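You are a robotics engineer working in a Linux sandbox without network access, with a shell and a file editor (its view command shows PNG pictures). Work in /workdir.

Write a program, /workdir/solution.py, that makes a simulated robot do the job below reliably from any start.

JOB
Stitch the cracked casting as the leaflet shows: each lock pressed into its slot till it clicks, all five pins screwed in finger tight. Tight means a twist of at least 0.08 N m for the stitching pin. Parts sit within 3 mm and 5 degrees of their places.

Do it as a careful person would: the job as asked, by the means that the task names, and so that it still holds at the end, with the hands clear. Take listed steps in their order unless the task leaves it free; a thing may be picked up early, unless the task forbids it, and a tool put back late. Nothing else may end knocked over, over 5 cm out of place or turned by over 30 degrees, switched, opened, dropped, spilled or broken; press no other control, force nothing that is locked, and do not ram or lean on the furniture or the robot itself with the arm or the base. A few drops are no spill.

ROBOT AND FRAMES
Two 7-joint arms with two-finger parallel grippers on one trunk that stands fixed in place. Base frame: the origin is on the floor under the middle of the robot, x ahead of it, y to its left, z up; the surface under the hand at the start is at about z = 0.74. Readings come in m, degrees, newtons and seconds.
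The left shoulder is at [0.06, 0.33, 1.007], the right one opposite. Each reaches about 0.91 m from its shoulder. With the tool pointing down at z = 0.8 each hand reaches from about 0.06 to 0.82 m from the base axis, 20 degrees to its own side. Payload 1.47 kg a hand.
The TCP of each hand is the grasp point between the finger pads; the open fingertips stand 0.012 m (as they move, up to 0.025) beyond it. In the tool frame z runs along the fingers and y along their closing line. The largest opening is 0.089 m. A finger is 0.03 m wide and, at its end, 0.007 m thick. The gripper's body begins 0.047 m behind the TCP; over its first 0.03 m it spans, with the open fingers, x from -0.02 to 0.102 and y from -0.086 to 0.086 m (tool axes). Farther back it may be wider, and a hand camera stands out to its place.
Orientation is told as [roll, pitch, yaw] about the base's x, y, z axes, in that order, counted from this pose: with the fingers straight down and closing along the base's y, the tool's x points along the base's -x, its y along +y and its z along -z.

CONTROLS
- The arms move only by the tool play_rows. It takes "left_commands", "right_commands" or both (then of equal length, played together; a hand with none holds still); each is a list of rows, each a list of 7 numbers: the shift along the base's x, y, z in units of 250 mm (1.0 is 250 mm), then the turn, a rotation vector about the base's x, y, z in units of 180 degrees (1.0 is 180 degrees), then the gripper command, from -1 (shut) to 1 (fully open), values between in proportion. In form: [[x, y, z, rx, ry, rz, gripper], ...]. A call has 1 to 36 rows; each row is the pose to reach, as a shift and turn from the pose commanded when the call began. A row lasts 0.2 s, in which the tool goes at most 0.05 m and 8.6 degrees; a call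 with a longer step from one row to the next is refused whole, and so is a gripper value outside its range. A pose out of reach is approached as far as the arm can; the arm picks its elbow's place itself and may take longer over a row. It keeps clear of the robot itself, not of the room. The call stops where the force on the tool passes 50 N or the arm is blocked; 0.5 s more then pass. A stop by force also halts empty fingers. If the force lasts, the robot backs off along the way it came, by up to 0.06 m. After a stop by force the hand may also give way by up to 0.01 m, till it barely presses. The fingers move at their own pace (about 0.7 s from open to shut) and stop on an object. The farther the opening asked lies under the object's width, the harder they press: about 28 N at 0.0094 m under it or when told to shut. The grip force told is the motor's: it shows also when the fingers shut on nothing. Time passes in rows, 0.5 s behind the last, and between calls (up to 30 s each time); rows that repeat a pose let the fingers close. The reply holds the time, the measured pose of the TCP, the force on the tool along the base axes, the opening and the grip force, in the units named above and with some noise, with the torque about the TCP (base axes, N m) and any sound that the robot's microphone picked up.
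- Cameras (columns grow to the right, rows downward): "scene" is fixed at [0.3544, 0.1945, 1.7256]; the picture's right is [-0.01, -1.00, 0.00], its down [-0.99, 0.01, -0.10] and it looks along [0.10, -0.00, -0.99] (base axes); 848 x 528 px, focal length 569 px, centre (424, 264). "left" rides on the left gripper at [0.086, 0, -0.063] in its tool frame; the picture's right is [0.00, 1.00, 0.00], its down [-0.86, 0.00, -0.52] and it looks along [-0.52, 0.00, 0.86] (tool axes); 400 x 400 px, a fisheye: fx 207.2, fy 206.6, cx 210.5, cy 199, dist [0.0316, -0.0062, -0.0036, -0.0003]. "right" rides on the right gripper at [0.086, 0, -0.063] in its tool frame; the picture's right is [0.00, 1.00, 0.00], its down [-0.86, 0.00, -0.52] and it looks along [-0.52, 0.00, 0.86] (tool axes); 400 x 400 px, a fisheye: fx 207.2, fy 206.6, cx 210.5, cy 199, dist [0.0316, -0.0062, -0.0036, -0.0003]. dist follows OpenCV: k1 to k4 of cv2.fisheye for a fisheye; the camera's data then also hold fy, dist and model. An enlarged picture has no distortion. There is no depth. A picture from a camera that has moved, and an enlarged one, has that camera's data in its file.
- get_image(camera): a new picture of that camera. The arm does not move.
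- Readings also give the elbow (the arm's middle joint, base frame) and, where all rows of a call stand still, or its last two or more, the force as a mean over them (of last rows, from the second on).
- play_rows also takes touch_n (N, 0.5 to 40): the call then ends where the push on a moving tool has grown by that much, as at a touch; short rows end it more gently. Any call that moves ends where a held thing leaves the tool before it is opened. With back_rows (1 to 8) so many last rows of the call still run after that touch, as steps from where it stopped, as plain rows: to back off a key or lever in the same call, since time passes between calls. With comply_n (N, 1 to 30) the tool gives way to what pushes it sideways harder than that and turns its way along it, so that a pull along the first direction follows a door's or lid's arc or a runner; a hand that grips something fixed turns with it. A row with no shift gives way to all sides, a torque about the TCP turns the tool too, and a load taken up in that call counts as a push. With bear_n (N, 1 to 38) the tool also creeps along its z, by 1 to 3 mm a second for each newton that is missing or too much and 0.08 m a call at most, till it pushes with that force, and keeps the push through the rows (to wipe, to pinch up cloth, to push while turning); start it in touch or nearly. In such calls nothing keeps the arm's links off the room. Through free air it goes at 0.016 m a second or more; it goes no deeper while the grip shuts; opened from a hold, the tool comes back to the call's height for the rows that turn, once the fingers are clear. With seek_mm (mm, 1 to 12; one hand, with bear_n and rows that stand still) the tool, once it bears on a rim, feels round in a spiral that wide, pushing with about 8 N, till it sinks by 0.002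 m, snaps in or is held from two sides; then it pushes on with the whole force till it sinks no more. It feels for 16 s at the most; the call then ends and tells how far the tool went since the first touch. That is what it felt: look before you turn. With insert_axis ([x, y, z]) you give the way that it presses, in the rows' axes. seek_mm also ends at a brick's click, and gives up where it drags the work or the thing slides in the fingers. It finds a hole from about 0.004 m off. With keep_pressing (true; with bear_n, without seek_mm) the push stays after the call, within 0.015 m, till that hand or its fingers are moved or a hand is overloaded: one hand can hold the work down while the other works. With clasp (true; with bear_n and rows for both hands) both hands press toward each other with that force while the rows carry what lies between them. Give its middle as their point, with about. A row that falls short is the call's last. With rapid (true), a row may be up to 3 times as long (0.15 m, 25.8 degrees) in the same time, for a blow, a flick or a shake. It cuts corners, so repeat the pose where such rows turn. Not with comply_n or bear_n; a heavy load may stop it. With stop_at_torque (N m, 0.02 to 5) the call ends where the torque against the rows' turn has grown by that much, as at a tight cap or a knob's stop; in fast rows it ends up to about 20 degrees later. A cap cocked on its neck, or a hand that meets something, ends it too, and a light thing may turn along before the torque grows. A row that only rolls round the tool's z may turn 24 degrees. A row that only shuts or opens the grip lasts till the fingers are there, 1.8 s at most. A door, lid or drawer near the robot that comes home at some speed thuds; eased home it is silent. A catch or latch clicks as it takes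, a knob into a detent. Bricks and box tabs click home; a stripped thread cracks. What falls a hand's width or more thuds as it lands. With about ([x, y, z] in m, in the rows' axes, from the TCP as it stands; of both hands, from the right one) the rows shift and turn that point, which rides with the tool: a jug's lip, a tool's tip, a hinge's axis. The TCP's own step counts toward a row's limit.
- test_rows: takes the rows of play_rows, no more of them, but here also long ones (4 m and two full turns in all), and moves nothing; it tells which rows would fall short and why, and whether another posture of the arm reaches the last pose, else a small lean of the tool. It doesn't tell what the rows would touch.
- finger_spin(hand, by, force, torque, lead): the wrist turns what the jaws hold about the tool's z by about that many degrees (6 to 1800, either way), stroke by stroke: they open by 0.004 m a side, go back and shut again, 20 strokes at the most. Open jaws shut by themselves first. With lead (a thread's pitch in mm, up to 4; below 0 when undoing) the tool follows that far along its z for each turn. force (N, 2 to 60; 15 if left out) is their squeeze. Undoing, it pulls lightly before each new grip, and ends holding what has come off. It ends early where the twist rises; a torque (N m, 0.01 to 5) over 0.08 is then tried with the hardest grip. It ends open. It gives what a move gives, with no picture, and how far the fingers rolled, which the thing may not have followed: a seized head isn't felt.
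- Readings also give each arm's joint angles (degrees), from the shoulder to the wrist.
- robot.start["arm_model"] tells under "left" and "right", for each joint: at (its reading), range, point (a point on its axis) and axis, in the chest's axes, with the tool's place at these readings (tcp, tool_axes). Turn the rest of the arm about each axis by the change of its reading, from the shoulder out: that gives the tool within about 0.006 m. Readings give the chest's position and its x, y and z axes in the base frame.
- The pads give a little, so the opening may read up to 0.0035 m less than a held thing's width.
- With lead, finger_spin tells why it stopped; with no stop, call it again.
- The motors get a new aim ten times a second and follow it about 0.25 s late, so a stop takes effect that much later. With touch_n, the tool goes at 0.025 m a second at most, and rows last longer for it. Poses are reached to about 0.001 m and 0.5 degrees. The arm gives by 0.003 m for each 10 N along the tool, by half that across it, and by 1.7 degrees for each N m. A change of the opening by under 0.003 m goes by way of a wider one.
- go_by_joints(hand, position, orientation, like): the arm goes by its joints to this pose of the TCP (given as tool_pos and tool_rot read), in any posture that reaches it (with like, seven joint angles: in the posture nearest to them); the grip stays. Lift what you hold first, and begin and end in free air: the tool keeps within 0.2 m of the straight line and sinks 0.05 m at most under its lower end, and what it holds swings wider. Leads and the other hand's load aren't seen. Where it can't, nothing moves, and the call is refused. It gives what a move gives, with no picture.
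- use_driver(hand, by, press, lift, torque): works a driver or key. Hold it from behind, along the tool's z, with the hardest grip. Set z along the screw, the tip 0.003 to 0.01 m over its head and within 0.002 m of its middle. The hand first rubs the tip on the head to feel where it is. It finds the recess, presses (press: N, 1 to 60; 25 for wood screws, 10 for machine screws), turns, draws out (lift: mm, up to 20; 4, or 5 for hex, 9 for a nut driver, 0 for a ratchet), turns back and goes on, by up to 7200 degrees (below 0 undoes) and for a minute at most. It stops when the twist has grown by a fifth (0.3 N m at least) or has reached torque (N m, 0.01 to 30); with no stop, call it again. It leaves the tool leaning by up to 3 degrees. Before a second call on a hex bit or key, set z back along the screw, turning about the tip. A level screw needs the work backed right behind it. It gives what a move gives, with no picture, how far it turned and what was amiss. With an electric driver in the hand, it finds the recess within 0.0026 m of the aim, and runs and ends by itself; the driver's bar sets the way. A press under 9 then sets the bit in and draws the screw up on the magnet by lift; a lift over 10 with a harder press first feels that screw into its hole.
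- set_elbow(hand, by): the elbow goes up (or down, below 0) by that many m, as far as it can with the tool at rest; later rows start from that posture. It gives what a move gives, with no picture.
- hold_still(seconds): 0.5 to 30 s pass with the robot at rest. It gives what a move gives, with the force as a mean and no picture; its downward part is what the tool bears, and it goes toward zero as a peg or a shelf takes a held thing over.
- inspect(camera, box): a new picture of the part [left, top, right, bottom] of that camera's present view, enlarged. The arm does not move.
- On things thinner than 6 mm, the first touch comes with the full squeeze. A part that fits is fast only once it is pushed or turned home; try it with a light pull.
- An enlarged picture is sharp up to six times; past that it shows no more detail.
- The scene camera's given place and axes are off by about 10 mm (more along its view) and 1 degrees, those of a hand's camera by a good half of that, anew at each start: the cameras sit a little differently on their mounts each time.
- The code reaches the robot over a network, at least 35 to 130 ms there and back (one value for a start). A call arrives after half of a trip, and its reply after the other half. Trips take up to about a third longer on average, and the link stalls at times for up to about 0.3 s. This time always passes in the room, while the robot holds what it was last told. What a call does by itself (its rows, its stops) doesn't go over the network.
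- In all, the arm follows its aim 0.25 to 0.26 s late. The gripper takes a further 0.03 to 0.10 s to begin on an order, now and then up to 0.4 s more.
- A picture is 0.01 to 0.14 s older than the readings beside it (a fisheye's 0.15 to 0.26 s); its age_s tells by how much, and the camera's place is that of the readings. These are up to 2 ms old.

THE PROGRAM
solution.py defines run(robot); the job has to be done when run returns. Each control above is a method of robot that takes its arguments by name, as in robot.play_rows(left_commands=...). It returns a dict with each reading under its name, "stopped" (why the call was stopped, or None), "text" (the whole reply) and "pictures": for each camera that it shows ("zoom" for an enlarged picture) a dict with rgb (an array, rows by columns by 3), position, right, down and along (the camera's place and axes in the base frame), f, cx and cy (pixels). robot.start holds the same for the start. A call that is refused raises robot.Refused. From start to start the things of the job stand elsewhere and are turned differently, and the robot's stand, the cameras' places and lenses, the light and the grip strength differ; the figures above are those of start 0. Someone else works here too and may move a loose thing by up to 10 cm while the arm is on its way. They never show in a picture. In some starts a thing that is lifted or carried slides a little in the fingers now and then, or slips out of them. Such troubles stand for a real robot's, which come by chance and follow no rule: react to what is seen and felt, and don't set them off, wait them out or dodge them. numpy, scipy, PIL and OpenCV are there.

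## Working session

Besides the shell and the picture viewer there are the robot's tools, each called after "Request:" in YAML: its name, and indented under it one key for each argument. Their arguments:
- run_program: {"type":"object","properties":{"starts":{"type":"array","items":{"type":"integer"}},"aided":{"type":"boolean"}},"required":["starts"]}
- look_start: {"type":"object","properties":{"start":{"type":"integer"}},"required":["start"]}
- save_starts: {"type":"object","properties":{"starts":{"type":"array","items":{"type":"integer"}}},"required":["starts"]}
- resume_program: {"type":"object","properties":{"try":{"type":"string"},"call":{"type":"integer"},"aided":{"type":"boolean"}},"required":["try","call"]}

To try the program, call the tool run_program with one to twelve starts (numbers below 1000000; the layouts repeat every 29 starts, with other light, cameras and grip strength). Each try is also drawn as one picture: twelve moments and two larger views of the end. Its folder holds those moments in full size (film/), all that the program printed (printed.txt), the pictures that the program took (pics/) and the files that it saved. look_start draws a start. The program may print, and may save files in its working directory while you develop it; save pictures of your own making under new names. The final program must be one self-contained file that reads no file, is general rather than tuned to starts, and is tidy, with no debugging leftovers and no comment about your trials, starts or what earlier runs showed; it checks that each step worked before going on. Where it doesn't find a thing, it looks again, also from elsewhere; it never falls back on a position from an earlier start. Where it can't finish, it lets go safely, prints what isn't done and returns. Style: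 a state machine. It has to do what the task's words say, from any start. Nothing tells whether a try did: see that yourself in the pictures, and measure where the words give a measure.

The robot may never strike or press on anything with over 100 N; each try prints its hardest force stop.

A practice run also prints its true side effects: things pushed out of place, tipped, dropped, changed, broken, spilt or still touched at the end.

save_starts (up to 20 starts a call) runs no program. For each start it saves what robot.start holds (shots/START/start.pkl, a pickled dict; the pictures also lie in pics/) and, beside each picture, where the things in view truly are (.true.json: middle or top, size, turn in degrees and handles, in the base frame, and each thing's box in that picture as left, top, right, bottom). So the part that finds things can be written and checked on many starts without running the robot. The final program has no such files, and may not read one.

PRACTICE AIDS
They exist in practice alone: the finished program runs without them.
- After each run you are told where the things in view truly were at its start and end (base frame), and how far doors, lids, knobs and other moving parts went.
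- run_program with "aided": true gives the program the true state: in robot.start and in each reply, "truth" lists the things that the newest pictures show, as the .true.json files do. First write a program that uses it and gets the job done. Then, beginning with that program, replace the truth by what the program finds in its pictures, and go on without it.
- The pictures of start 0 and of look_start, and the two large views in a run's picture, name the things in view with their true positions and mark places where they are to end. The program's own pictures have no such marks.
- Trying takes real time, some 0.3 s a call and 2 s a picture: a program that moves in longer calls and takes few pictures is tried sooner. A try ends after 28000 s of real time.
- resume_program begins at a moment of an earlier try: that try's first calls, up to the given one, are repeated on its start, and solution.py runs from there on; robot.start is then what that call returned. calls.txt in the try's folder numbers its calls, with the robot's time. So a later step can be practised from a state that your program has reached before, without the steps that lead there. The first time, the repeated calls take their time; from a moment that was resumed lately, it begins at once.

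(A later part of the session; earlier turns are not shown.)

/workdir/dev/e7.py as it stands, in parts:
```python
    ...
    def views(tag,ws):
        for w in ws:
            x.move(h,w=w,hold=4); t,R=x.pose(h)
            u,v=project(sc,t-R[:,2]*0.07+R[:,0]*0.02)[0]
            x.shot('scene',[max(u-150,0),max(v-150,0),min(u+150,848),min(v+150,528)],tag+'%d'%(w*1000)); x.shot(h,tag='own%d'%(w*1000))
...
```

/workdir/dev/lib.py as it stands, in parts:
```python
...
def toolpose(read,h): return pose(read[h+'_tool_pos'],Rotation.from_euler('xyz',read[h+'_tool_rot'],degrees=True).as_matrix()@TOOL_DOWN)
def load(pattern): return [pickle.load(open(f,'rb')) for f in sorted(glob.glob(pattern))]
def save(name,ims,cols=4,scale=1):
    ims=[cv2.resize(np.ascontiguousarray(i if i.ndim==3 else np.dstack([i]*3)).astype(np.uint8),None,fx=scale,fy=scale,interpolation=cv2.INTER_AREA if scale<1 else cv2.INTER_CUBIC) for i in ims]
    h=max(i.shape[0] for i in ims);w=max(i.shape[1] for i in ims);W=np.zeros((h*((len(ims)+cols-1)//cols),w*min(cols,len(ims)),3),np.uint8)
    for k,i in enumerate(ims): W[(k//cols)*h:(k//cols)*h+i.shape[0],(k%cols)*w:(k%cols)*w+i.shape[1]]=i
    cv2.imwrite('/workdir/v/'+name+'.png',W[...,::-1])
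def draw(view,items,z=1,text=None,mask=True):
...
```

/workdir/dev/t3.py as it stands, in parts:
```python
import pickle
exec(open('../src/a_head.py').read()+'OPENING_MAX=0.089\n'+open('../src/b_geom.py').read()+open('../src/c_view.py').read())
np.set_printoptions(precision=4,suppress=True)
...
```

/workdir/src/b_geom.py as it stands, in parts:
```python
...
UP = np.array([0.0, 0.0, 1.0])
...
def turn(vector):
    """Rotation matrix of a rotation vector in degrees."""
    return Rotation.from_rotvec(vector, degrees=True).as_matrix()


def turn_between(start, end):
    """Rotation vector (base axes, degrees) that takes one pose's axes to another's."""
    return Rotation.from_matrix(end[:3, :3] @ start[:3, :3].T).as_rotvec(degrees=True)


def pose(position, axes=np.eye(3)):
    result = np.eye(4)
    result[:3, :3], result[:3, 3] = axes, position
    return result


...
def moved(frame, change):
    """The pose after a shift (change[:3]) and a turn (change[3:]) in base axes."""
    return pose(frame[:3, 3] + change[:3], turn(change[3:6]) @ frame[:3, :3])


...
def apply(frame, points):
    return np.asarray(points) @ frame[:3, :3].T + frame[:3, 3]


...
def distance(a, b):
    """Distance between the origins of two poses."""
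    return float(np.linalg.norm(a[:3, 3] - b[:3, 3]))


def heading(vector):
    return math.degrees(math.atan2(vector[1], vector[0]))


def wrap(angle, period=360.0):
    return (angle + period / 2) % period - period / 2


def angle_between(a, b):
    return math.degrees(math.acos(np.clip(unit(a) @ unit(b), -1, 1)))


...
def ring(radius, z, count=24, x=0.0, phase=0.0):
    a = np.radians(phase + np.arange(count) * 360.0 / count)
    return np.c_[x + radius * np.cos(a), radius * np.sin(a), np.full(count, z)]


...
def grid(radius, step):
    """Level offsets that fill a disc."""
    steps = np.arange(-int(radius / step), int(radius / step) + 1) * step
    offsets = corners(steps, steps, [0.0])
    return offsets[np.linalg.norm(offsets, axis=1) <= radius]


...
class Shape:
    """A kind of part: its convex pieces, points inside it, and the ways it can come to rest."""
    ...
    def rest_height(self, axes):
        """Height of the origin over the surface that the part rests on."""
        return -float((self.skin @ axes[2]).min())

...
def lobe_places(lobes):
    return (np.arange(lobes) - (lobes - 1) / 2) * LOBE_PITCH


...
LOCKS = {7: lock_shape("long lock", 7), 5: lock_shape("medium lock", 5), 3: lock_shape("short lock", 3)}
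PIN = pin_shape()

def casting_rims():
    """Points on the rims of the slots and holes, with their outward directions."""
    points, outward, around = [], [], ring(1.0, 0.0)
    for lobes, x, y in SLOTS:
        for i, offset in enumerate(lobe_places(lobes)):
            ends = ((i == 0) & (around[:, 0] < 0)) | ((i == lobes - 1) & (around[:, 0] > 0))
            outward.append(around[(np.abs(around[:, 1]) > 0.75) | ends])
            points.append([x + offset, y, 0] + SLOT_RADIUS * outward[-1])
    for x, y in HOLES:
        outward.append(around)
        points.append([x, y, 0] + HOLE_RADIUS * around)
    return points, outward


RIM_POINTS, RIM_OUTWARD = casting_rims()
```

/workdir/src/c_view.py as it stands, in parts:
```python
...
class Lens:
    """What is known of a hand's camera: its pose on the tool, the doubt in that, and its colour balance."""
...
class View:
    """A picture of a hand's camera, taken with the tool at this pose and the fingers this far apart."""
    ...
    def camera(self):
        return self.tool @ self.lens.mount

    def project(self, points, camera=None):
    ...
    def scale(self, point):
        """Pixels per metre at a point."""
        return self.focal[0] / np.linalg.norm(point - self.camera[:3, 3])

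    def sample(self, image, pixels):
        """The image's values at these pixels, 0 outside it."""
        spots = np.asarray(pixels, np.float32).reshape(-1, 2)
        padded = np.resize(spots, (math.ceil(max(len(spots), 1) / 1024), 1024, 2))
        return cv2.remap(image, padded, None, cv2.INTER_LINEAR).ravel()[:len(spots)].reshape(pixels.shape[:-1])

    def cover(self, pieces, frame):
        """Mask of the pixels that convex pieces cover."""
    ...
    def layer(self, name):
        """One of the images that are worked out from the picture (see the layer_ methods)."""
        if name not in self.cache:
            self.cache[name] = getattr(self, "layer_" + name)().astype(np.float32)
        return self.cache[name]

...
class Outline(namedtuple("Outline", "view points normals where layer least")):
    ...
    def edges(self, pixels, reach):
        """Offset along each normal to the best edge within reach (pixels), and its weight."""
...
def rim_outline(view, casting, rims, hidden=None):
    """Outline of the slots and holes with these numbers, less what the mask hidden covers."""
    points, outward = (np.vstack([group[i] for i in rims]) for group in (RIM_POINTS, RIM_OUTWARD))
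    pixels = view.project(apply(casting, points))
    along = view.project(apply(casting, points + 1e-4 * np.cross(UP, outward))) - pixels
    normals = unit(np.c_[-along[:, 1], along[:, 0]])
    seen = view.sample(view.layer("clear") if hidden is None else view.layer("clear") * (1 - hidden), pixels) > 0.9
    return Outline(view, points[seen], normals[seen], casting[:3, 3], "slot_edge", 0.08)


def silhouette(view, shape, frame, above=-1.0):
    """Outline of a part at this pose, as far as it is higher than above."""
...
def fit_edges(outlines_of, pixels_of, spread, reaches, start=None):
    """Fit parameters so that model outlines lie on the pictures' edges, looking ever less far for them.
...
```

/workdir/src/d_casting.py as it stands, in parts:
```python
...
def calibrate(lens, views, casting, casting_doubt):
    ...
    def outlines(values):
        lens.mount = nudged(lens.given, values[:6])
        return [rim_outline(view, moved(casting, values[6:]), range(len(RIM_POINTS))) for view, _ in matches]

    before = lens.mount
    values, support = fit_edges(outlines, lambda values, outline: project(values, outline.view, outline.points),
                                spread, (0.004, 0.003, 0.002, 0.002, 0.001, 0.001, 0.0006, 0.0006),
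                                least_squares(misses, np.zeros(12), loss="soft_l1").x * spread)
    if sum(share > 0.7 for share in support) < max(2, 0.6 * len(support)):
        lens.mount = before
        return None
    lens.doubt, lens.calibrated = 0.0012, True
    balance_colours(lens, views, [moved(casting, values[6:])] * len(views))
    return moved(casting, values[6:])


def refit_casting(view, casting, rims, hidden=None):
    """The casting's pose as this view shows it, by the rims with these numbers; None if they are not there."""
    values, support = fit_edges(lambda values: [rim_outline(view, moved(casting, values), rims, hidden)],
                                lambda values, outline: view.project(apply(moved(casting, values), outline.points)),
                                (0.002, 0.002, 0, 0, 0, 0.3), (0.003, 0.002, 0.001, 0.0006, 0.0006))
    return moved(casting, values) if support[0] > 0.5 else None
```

```bash
cd /workdir/src; python3 - <<'E'
s=open('b_geom.py').read()
a=s.index('def casting_rims'); 
s=s[:a]+'''def casting_rims():
    """For each slot and then each hole, points on its rim beside their outward directions."""
    around, rims = ring(1.0, 0.0), []
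    for lobes, x, y in SLOTS:
        rim = []
        for i, offset in enumerate(lobe_places(lobes)):
            ends = ((i == 0) & (around[:, 0] < 0)) | ((i == lobes - 1) & (around[:, 0] > 0))
            outward = around[(np.abs(around[:, 1]) > 0.75) | ends]
            rim.append(np.c_[[x + offset, y, 0] + SLOT_RADIUS * outward, outward])
        rims.append(np.vstack(rim))
    return rims + [np.c_[[x, y, 0] + HOLE_RADIUS * around, around] for x, y in HOLES]


RIMS = casting_rims()
'''
open('b_geom.py','w').write(s)
s=open('c_view.py').read()
s=s.replace('''    """Outline of the slots and holes with these numbers, less what the mask hidden covers."""
    points, outward = (np.vstack([group[i] for i in rims]) for group in (RIM_POINTS, RIM_OUTWARD))''','''    """Outline of these rims of the casting, less what the mask hidden covers."""
    points, outward = np.hsplit(np.vstack(rims), 2)''')
open('c_view.py','w').write(s)
s=open('d_casting.py').read()
s=s.replace('range(len(RIM_POINTS))','RIMS').replace("by the rims with these numbers; None if they are not there.","by these rims; None if they are not there.")
s=s.replace('''    lens.doubt, lens.calibrated = 0.0012, True
''','''    lens.doubt, lens.calibrated = 0.0008, True
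''')
open('d_casting.py','w').write(s)
E
cat > e_parts.py <<'E'


# ---------------------------------------------------------------------------- finding the parts

class Sighting(namedtuple("Sighting", "shape frame area likeness support")):
    """A part's pose, with how much of its colour it explains, how pure that is, and how well its edges fit."""

    @property
    def sure(self):
        return self.likeness > 0.25 and self.support > 0.5


def judge(shape, frame, views, evidence, support):
    """The sighting of a part at this pose; evidence holds a likeness image for each view."""
    total = covered = 0.0
    for view, likeness in zip(views, evidence):
        mask = view.cover(shape.pieces, frame) * view.layer("clear")
        total += float(np.sum(mask * likeness)) / view.scale(frame[:3, 3]) ** 2
        covered += float(mask.sum()) / view.scale(frame[:3, 3]) ** 2
    support = [share for share in support if share > 0] or [0.0]
    return Sighting(shape, frame, total, total / max(covered, 1e-4 * len(views)), float(np.mean(support)))


def fit_part(shape, frame, views, spread, reach=0.003, above=-1.0):
    """Refine a part's pose on its edges. spread is for a shift and turn in base axes."""
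    values, support = fit_edges(
        lambda values: [silhouette(view, shape, moved(frame, values), above) for view in views],
        lambda values, outline: outline.view.project(apply(moved(frame, values), outline.points)),
        spread, (reach, 0.7 * reach, 0.0012, 0.0008, 0.0006))
    return moved(frame, values), support


def fit_resting(shape, frame, views, evidence):
    """The best sighting near a pose in which the part keeps its height and its lean."""
    starts = [frame] if shape is not PIN else [frame, frame @ pose(np.zeros(3), turn([0, 0, 30]))]
    fits = [fit_part(shape, start, views, (0.003, 0.003, 0.0003, 0, 0, 20)) for start in starts]
    frame, support = max(fits, key=lambda fit: sum(fit[1]))
    return judge(shape, frame, views, evidence, support)


def guess_poses(shape, views, evidence, centre, radius, levels, count):
    """The few resting poses round centre that best fill the part's colour in all views."""
    def fill(points):
        return sum(view.sample(likeness, view.project(points)) for view, likeness in zip(views, evidence))

    guesses = []
    for level in levels:
        places = grid(radius, 0.002) + [centre[0], centre[1], level]
        likely = {}
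        for index, axes in enumerate(shape.rests):
            height = round(shape.rest_height(axes), 4)
            if height not in likely:
                lifted = places + UP * height
                likely[height] = lifted[np.argsort(-fill(lifted))[:250]]
            scores = fill(likely[height][:, None] + shape.probes @ axes.T).mean(1)
            favour = 0.15 * len(views) * (index < len(shape.upright))
            guesses.append((scores.max() + favour, pose(likely[height][scores.argmax()], axes)))
    chosen = []
    for score, frame in sorted(guesses, key=lambda guess: -guess[0]):
        if score > 0 and len(chosen) < count and all(
                distance(frame, other) > 0.008 or np.linalg.norm(turn_between(frame, other)) > 28 for other in chosen):
            chosen.append(frame)
    return chosen


def locate(shapes, views, centre, radius, levels, evidence=None):
    """The part of one of these shapes that best explains the views round centre, or None."""
    if evidence is None:
        evidence = [view.layer(shapes[0].colour) for view in views]
    sightings = [fit_resting(shape, frame, views, evidence) for shape in shapes
                 for frame in guess_poses(shape, views, evidence, centre, radius, levels, 4 if shape is PIN else 2)]
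    if not sightings:
        return None
    best = max(sightings, key=lambda sighting: sighting.area * (1 + sighting.support))
    if len(views) > 1:
        frame, support = fit_part(best.shape, best.frame, views, (0.003, 0.003, 0.004, 15, 15, 15))
        if np.mean(support) > best.support + 0.12:
            best = judge(best.shape, frame, views, evidence, support)
    return best
E
cd ../dev; cat > t7.py <<'E'
from lib import *
cal=pickle.load(open('cal.pk','rb')); ims=[]
kind=sys.argv[1]
for s in (1,5,9,27):
  st=pickle.load(open(f'../shots/{s}/start.pkl','rb')); T=pickle.load(open(f'../runs/009_start{s}/truth.pk','rb'))
  for p in load(f'../runs/009_start{s}/*_{kind}.pkl'):
    h=p['cam']; lens=Lens(st['pictures'][h],toolpose(st,h)); lens.mount,lens.gains,_=cal[s,h]; lens.doubt=0.001
    v=View(p,lens,toolpose(p['read'],h),p['read'][h+'_grip_width']); c=apply(v.tool,[0,0,0.085])
    t=min([t for t in T if kind in t['name'] and 'stitch' in t['name']],key=lambda t:np.linalg.norm(t['centre']-c))
    t0=time.time(); r=locate([PIN] if kind=='pin' else list(LOCKS.values()),[v],c,0.02,[TABLE])
    if r is None: print(s,'none'); ims+=[draw(v,[]),127+127*v.layer('steel' if kind=='pin' else 'gold')]; continue
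    mid=apply(r.frame,r.shape.middle)
    print(s,h,r.shape.name,t['name'][:6],np.round((mid-t['centre'])*1e3,1),'yaw',round(wrap(heading(r.frame[:3,1])-t['yaw'],60 if kind=='pin' else 180),1),'lean',round(angle_between(r.frame[:3,2],UP)),t['tilt'],'like %.2f sup %.2f'%(r.likeness,r.support),'%.1fs'%(time.time()-t0))
    ims+=[draw(v,[apply(r.frame,silhouette(v,r.shape,r.frame).points)]),127+127*v.layer(r.shape.colour)]
save('m',ims,8,0.5)
E
python3 t7.py pin
```

```text
1 left pin stitch [-0.3 -0.2  0.5] yaw -9.0 lean 0 0 like 0.93 sup 0.76 0.8s
1 left pin stitch [-0.2 -0.   0.4] yaw 2.2 lean 0 0 like 0.95 sup 0.90 0.5s
1 left pin stitch [ 1.5 -3.7 -0.3] yaw -1.9 lean 30 0 like 0.89 sup 0.59 0.4s
1 right pin stitch [3.5 1.6 0.5] yaw -5.7 lean 0 0 like 0.96 sup 0.67 0.5s
1 right pin stitch [-9.5  2.4  0.5] yaw 11.6 lean 0 0 like 0.42 sup 0.28 0.6s
5 right pin stitch [12.2 11.2 -0.3] yaw 17.8 lean 30 0 like 0.74 sup 0.22 0.4s
5 right pin stitch [ 5.9  4.6 -0.4] yaw -24.4 lean 30 0 like 0.83 sup 0.35 0.7s
5 right pin stitch [ 0.8 -1.1  0.5] yaw 26.2 lean 0 0 like 0.93 sup 0.54 0.5s
5 right pin stitch [-10.7   0.7  -0.4] yaw 4.0 lean 30 0 like 0.95 sup 0.54 0.4s
5 right pin stitch [ 0.8  0.6 -0.3] yaw 26.9 lean 30 0 like 0.81 sup 0.42 0.3s
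9 left pin stitch [ 1.1 -0.4  0.5] yaw -15.4 lean 0 0 like 0.89 sup 0.69 0.4s
9 left pin stitch [-0.2 -0.5 -0.3] yaw 3.5 lean 30 0 like 0.85 sup 0.64 0.4s
9 left pin stitch [-5.7  7.   0.5] yaw 7.0 lean 0 0 like 0.28 sup 0.27 0.3s
9 left pin stitch [ 1.6 -0.9  0.5] yaw -4.2 lean 0 0 like 0.93 sup 0.65 0.3s
9 right pin stitch [-13.5   0.   -1.3] yaw -0.9 lean 30 0 like 0.46 sup 0.25 0.4s
27 left pin stitch [0.1 0.2 0.4] yaw 7.3 lean 0 0 like 0.94 sup 0.75 0.3s
27 right pin stitch [-8.  -2.8  0.5] yaw 1.3 lean 0 0 like 0.26 sup 0.32 0.3s
27 right pin stitch [19.9  0.9  1.5] yaw 18.6 lean 0 31 like 0.67 sup 0.33 0.4s
27 right pin stitch [-1.1 -1.8 -0.3] yaw 29.9 lean 30 0 like 0.74 sup 0.50 0.5s
27 right pin stitch [ 1.5  0.3 -0.3] yaw -29.9 lean 30 0 like 0.61 sup 0.22 0.4s
```

View /workdir/v/m.png

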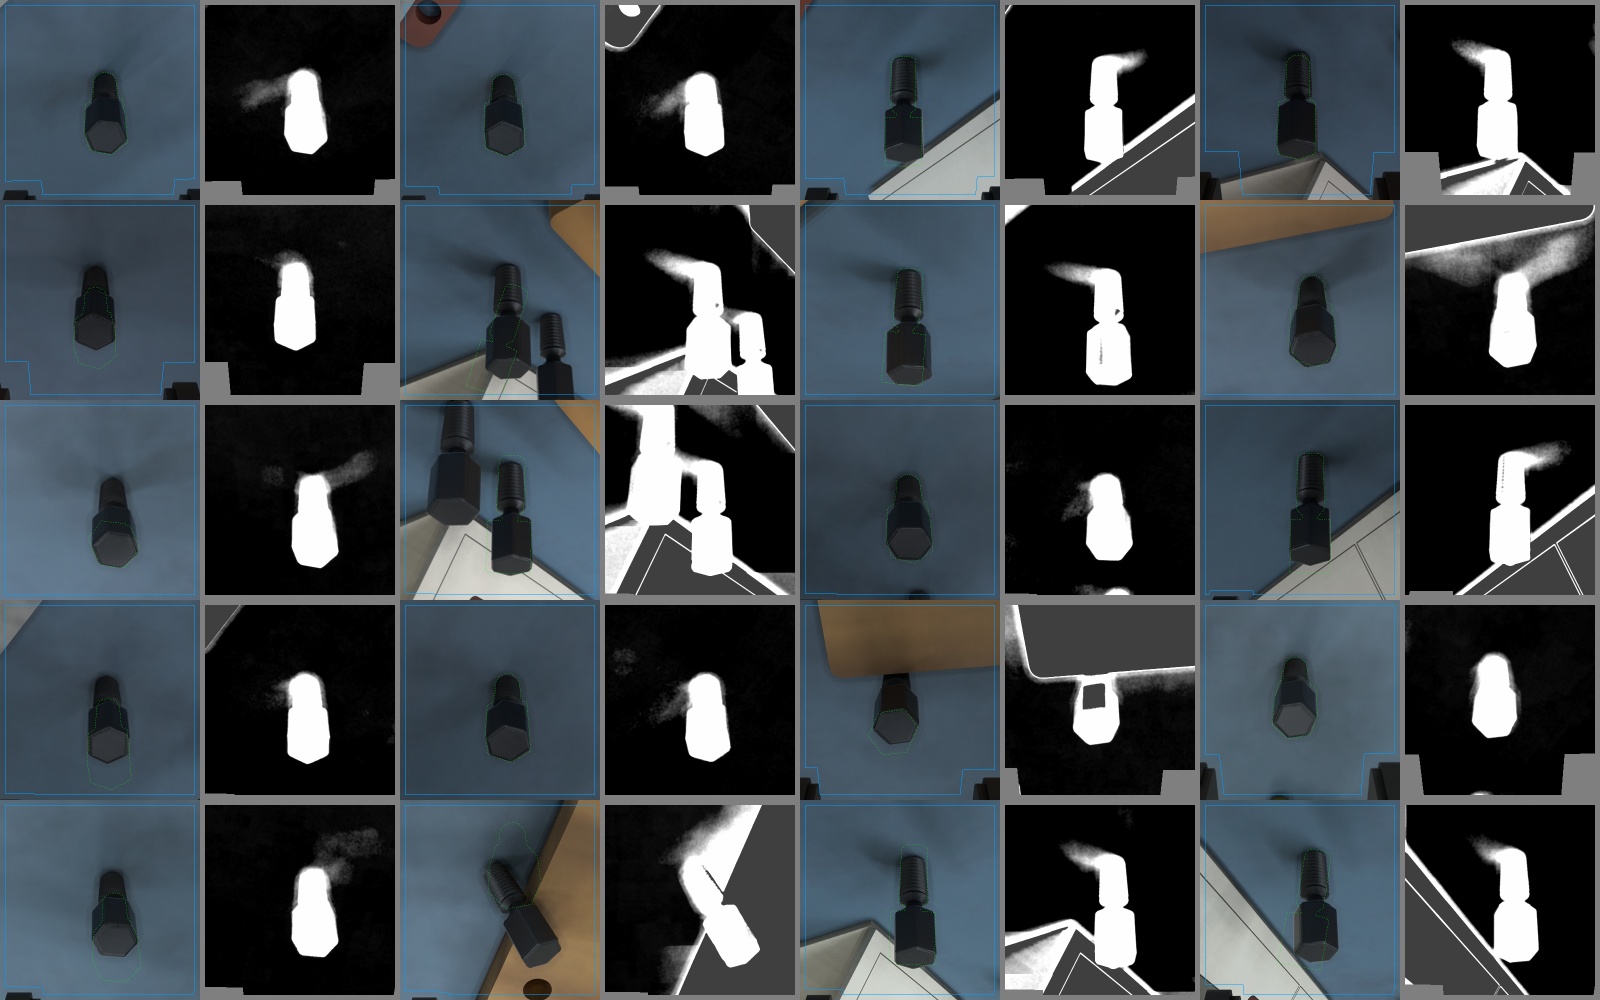

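```bash
cd /workdir/dev; cat > t8.py <<'E'
from lib import *
cal=pickle.load(open('cal.pk','rb')); ims=[]
pts=[];neg=[]
for s in (1,5,9,27):
  st=pickle.load(open(f'../shots/{s}/start.pkl','rb')); T=pickle.load(open(f'../runs/009_start{s}/truth.pk','rb'))
  for p in load(f'../runs/009_start{s}/*_pin.pkl'):
    h=p['cam']; lens=Lens(st['pictures'][h],toolpose(st,h)); lens.mount,lens.gains,_=cal[s,h]; lens.doubt=0.001
    v=View(p,lens,toolpose(p['read'],h),p['read'][h+'_grip_width']); c=apply(v.tool,[0,0,0.085])
    t=min([t for t in T if 'pin' in t['name'] and 'stitch' in t['name']],key=lambda t:np.linalg.norm(t['centre']-c))
    if t['tilt'] or (h=='right' and s in(1,9)): continue
    F=pose([*t['centre'][:2],TABLE+PIN_TIP],turn([0,0,t['yaw']-90]))
    F,sup=fit_part(PIN,F,[v],(0.003,0.003,0,0,0,20))
    m=v.cover(PIN.pieces,F); ins=cv2.erode(m,np.ones((9,9)))>0; out=(cv2.dilate(m,np.ones((9,9)))==0)&(cv2.dilate(m,np.ones((111,111)))>0)
    br=v.layer('rgb').max(0); size=2*round(0.012*v.focal[0]/(v.camera[2,3]-TABLE))+1
    light=br/(cv2.morphologyEx(br,cv2.MORPH_CLOSE,np.ones((size,size),np.uint8))+1); bl=v.layer('blue')
    pts.append(np.c_[light[ins],bl[ins]]); neg.append(np.c_[light[out],bl[out]])
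    print(s,h,'mat blue %.3f'%np.median(bl[out]),np.round(sup,2),round(wrap(heading(F[:3,1])-t['yaw'],60),1),(F[:2,3]-t['centre'][:2])*1e3)
    u=v.project(F[:3,3]-[0,0,.01]); im=draw(v,[apply(F,silhouette(v,PIN,F).points)],2); x,y=(u*2).astype(int); ims.append(im[max(y-270,0):y+270,max(x-130,0):x+130])
H=lambda a:np.log1p(np.histogram2d(*np.vstack(a).T,bins=200,range=[[0,1],[-0.1,0.4]])[0])
save('m2',[np.dstack([H(pts)*40,H(neg)*30,0*H(neg)]).clip(0,255)],1,3)
save('m',ims[:12],6)
E
python3 t8.py
```

```text
1 left mat blue 0.155 [0.76] -8.9 [-0.259 -0.156]
1 left mat blue 0.155 [0.89] 2.7 [-0.1618 -0.0746]
1 left mat blue 0.186 [0.69] 0.1 [-1.1327  1.1384]
5 right mat blue 0.177 [0.81] 15.5 [ 0.5468 -0.067 ]
5 right mat blue 0.195 [0.71] -7.9 [2.4118 2.499 ]
5 right mat blue 0.156 [0.78] 9.3 [ 0.1346 -0.6402]
5 right mat blue 0.156 [0.81] -6.6 [-0.0056 -0.8416]
5 right mat blue 0.172 [0.71] 4.3 [-0.6329 -0.9888]
9 left mat blue 0.167 [0.67] -16.0 [ 1.0729 -0.3184]
9 left mat blue 0.181 [0.56] 1.6 [-1.9028  2.0544]
9 left mat blue 0.162 [0.57] 5.7 [ 1.3597 -0.3784]
9 left mat blue 0.161 [0.63] -5.5 [ 1.5572 -0.8877]
27 left mat blue 0.154 [0.71] 10.1 [0.1516 0.3754]
27 right mat blue 0.159 [0.71] -11.3 [0.8009 0.1818]
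27 right mat blue 0.180 [0.62] 6.1 [-1.7182 -2.5104]
27 right mat blue 0.188 [0.69] 16.5 [-1.9223 -3.8232]
```

View /workdir/v/m.png

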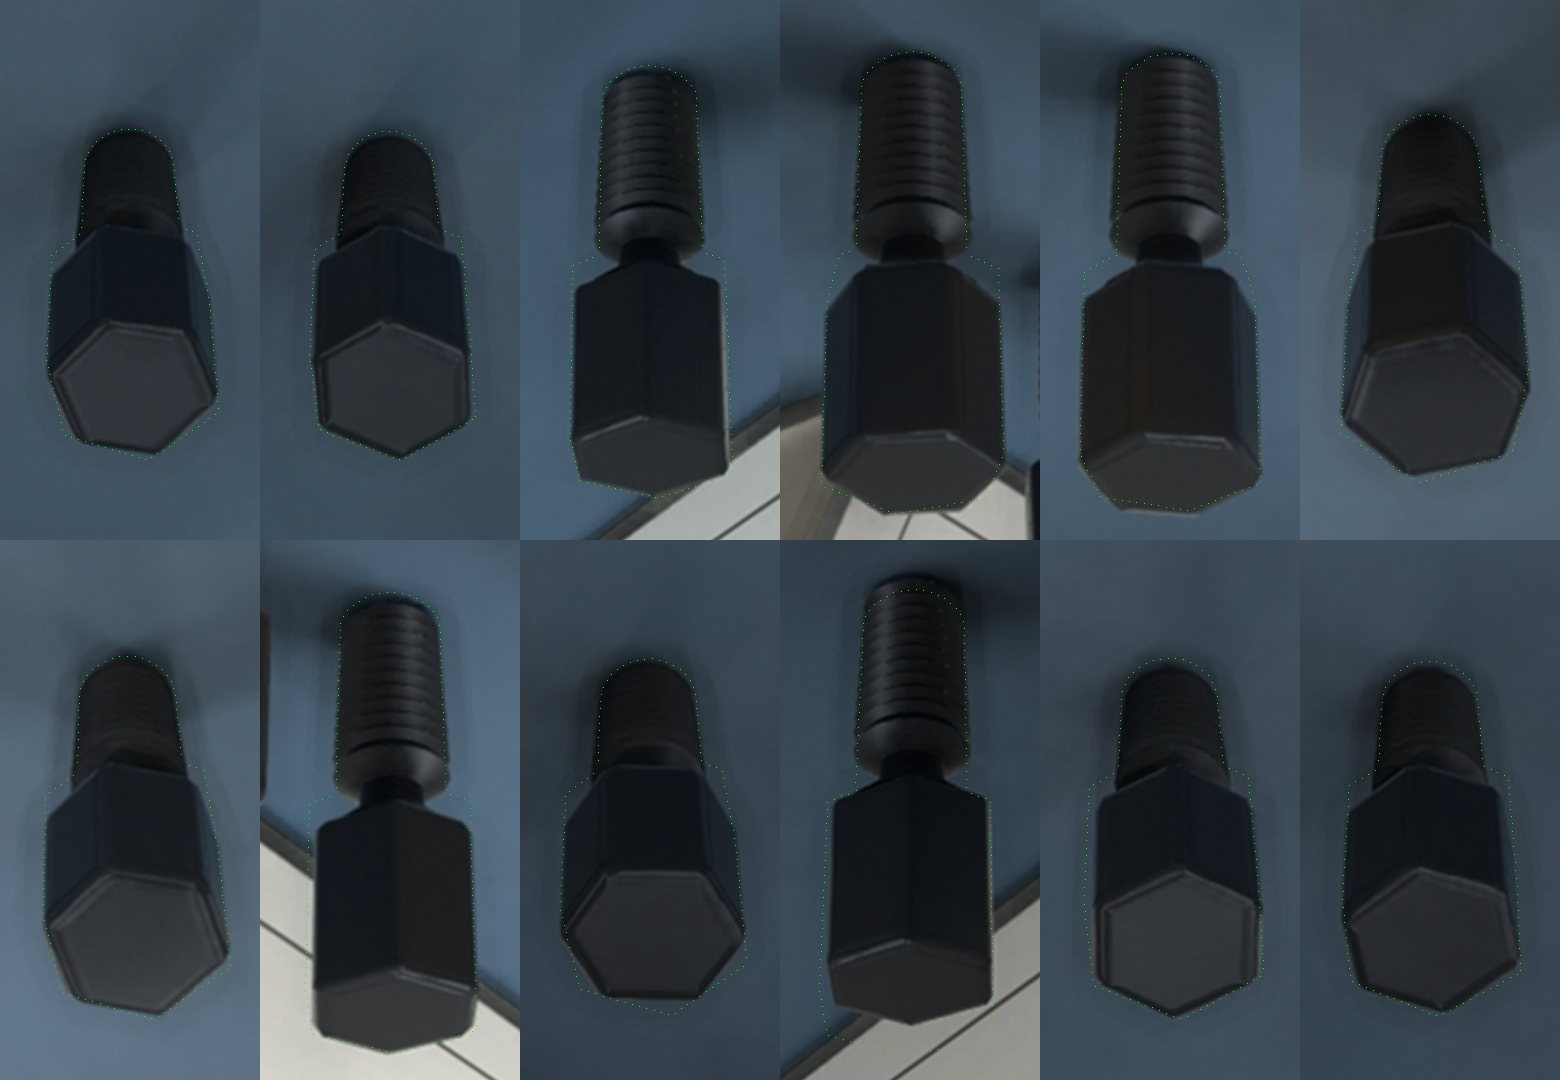

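View /workdir/v/m2.png

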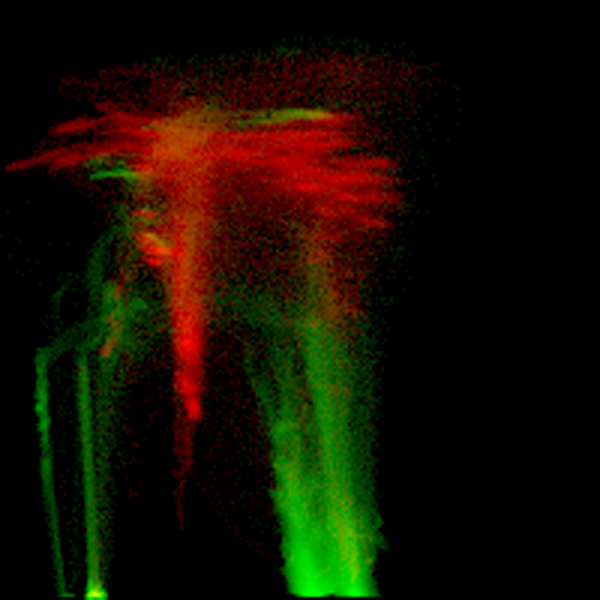

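```bash
cd /workdir/dev; cat > t9.py <<'E'
from lib import *
cal=pickle.load(open('cal.pk','rb')); D=[]
for s in (1,5,9,27):
  st=pickle.load(open(f'../shots/{s}/start.pkl','rb')); T=pickle.load(open(f'../runs/009_start{s}/truth.pk','rb'))
  for p in load(f'../runs/009_start{s}/*_pin.pkl'):
    h=p['cam']; lens=Lens(st['pictures'][h],toolpose(st,h)); lens.mount,lens.gains,_=cal[s,h]; lens.doubt=0.001
    v=View(p,lens,toolpose(p['read'],h),p['read'][h+'_grip_width']); c=apply(v.tool,[0,0,0.085])
    t=min([t for t in T if 'pin' in t['name'] and 'stitch' in t['name']],key=lambda t:np.linalg.norm(t['centre']-c))
    if t['tilt'] or (h=='right' and s in(1,9)): continue
    D.append((v,pose([*t['centre'][:2],TABLE+PIN_TIP],turn([0,0,t['yaw']-90])),t))
def mk(q):
    low,top,fl,r0,r1,z1,z2,rn,rt,ch=q
    corner=fl/math.sqrt(3)
    prof=([(rt,0.0),(r0,0.001),(r1,z1),(rn,z2)],[(rn,z2-0.0005),(rn,low+0.0005)])
    P=[np.vstack([ring(r,z-PIN_TIP,20) for r,z in pr]) for pr in prof]
    P.append(np.vstack([ring(corner,low-PIN_TIP,6),ring(corner,top-ch-PIN_TIP,6),ring(corner-ch,top-PIN_TIP,6)]))
    return Shape('pin',P,[[0,0,0]],[np.eye(3)],[])
def cost(q,show=False):
    S=mk(q); tot=0
    for k,(v,F,t) in enumerate(D):
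        if show: F,sup=fit_part(S,F,[v],(0.003,0.003,0.001,0,0,20)); D[k]=(v,F,t)
        else: F,sup=fit_part(S,F,[v],(0.003,0.003,0.001,0,0,20),0.001)
        o=silhouette(v,S,F); off,w=o.edges(v.project(apply(F,o.points)),5); tot+=np.mean(np.where(w>0,np.minimum(np.abs(off),3),3))
        if show: print(np.round(sup,2),round(wrap(heading(F[:3,1])-t['yaw'],60),1),(F[:3,3]-[*t['centre'][:2],TABLE+PIN_TIP])*1e3)
    return tot/len(D)
q=np.array([.024,.0388,.0128,.0044,.0046,.0185,.0205,.0025,.0036,0.0005]); best=cost(q,True)
for step in (0.0004,0.0002):
    for i in range(10):
        for sg in (1,-1):
            for n in range(4):
                r=q.copy(); r[i]+=sg*step; c=cost(r)
                if c<best and r[i]>=0: q,best=r,c
                else: break
    print(q*1e3,best,flush=True)
cost(q,True)
E
time python3 t9.py
```

```text
[1.] -3.9 [-0.4772  0.0912 -0.1022]
[0.98] 1.5 [-0.5109  0.4246 -0.1737]
[0.79] -0.1 [-0.8842  0.5866 -0.0794]
[0.87] 14.4 [-0.2021 -1.0578  1.086 ]
[0.9] -7.0 [0.7645 0.6426 1.8501]
[1.] 1.8 [-0.4379 -0.6647 -0.3255]
[0.96] -2.5 [-0.3978 -0.8161  0.0453]
[0.8] 4.2 [-0.5765 -0.8727  0.3203]
[0.97] 1.4 [ 0.751   0.3811 -1.1108]
[0.53] -1.5 [-2.79    3.3956 -0.602 ]
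[0.96] -0.2 [ 0.3662  0.6298 -1.1387]
[0.87] -1.1 [ 0.9807  0.0008 -0.7998]
[0.96] 5.3 [ 0.0001  0.5518 -0.1995]
[0.94] -1.1 [-0.1172  0.0211 -0.9184]
[0.82] 4.8 [-0.899  -0.7903 -0.5734]
[0.86] 13.0 [-1.5229 -2.6134 -1.2291]
[24.  38.8 12.4  4.4  5.  18.9 20.5  2.9  4.   0.1] 0.581926298149027
[23.8 38.8 12.4  4.4  5.  18.9 20.5  2.9  4.   0.1] 0.5601686241936984
[1.] 0.3 [-0.4565  0.0917 -0.1388]
[1.] 1.0 [-0.4249  0.3381  0.0302]
[0.91] -1.3 [-0.441  -0.2459 -0.6083]
[0.93] 6.7 [ 0.1535 -0.5101  0.8679]
[0.93] -1.3 [0.9364 0.7749 1.8254]
[1.] 0.1 [-0.2601 -0.6659 -0.2003]
[0.98] 0.3 [-0.1925 -0.7899  0.2381]
[0.93] -0.3 [ 0.0861  0.1838 -0.3368]
[0.99] 1.0 [ 0.6299  0.529  -1.5262]
[0.94] -0.2 [-1.1529  0.8999 -3.0809]
[1.] 0.7 [ 0.2508  0.6876 -1.4159]
[0.94] 1.3 [ 0.8357  0.3428 -1.4173]
[1.] 0.8 [ 0.0113  0.5091 -0.146 ]
[1.] 0.9 [-0.1906 -0.0154 -1.1718]
[0.93] 0.5 [-0.3523  0.2933 -1.2309]
[0.92] 5.7 [-0.9814 -0.9456 -2.2989]
real	0m21.185s
user	0m21.035s
sys	0m0.285s
```

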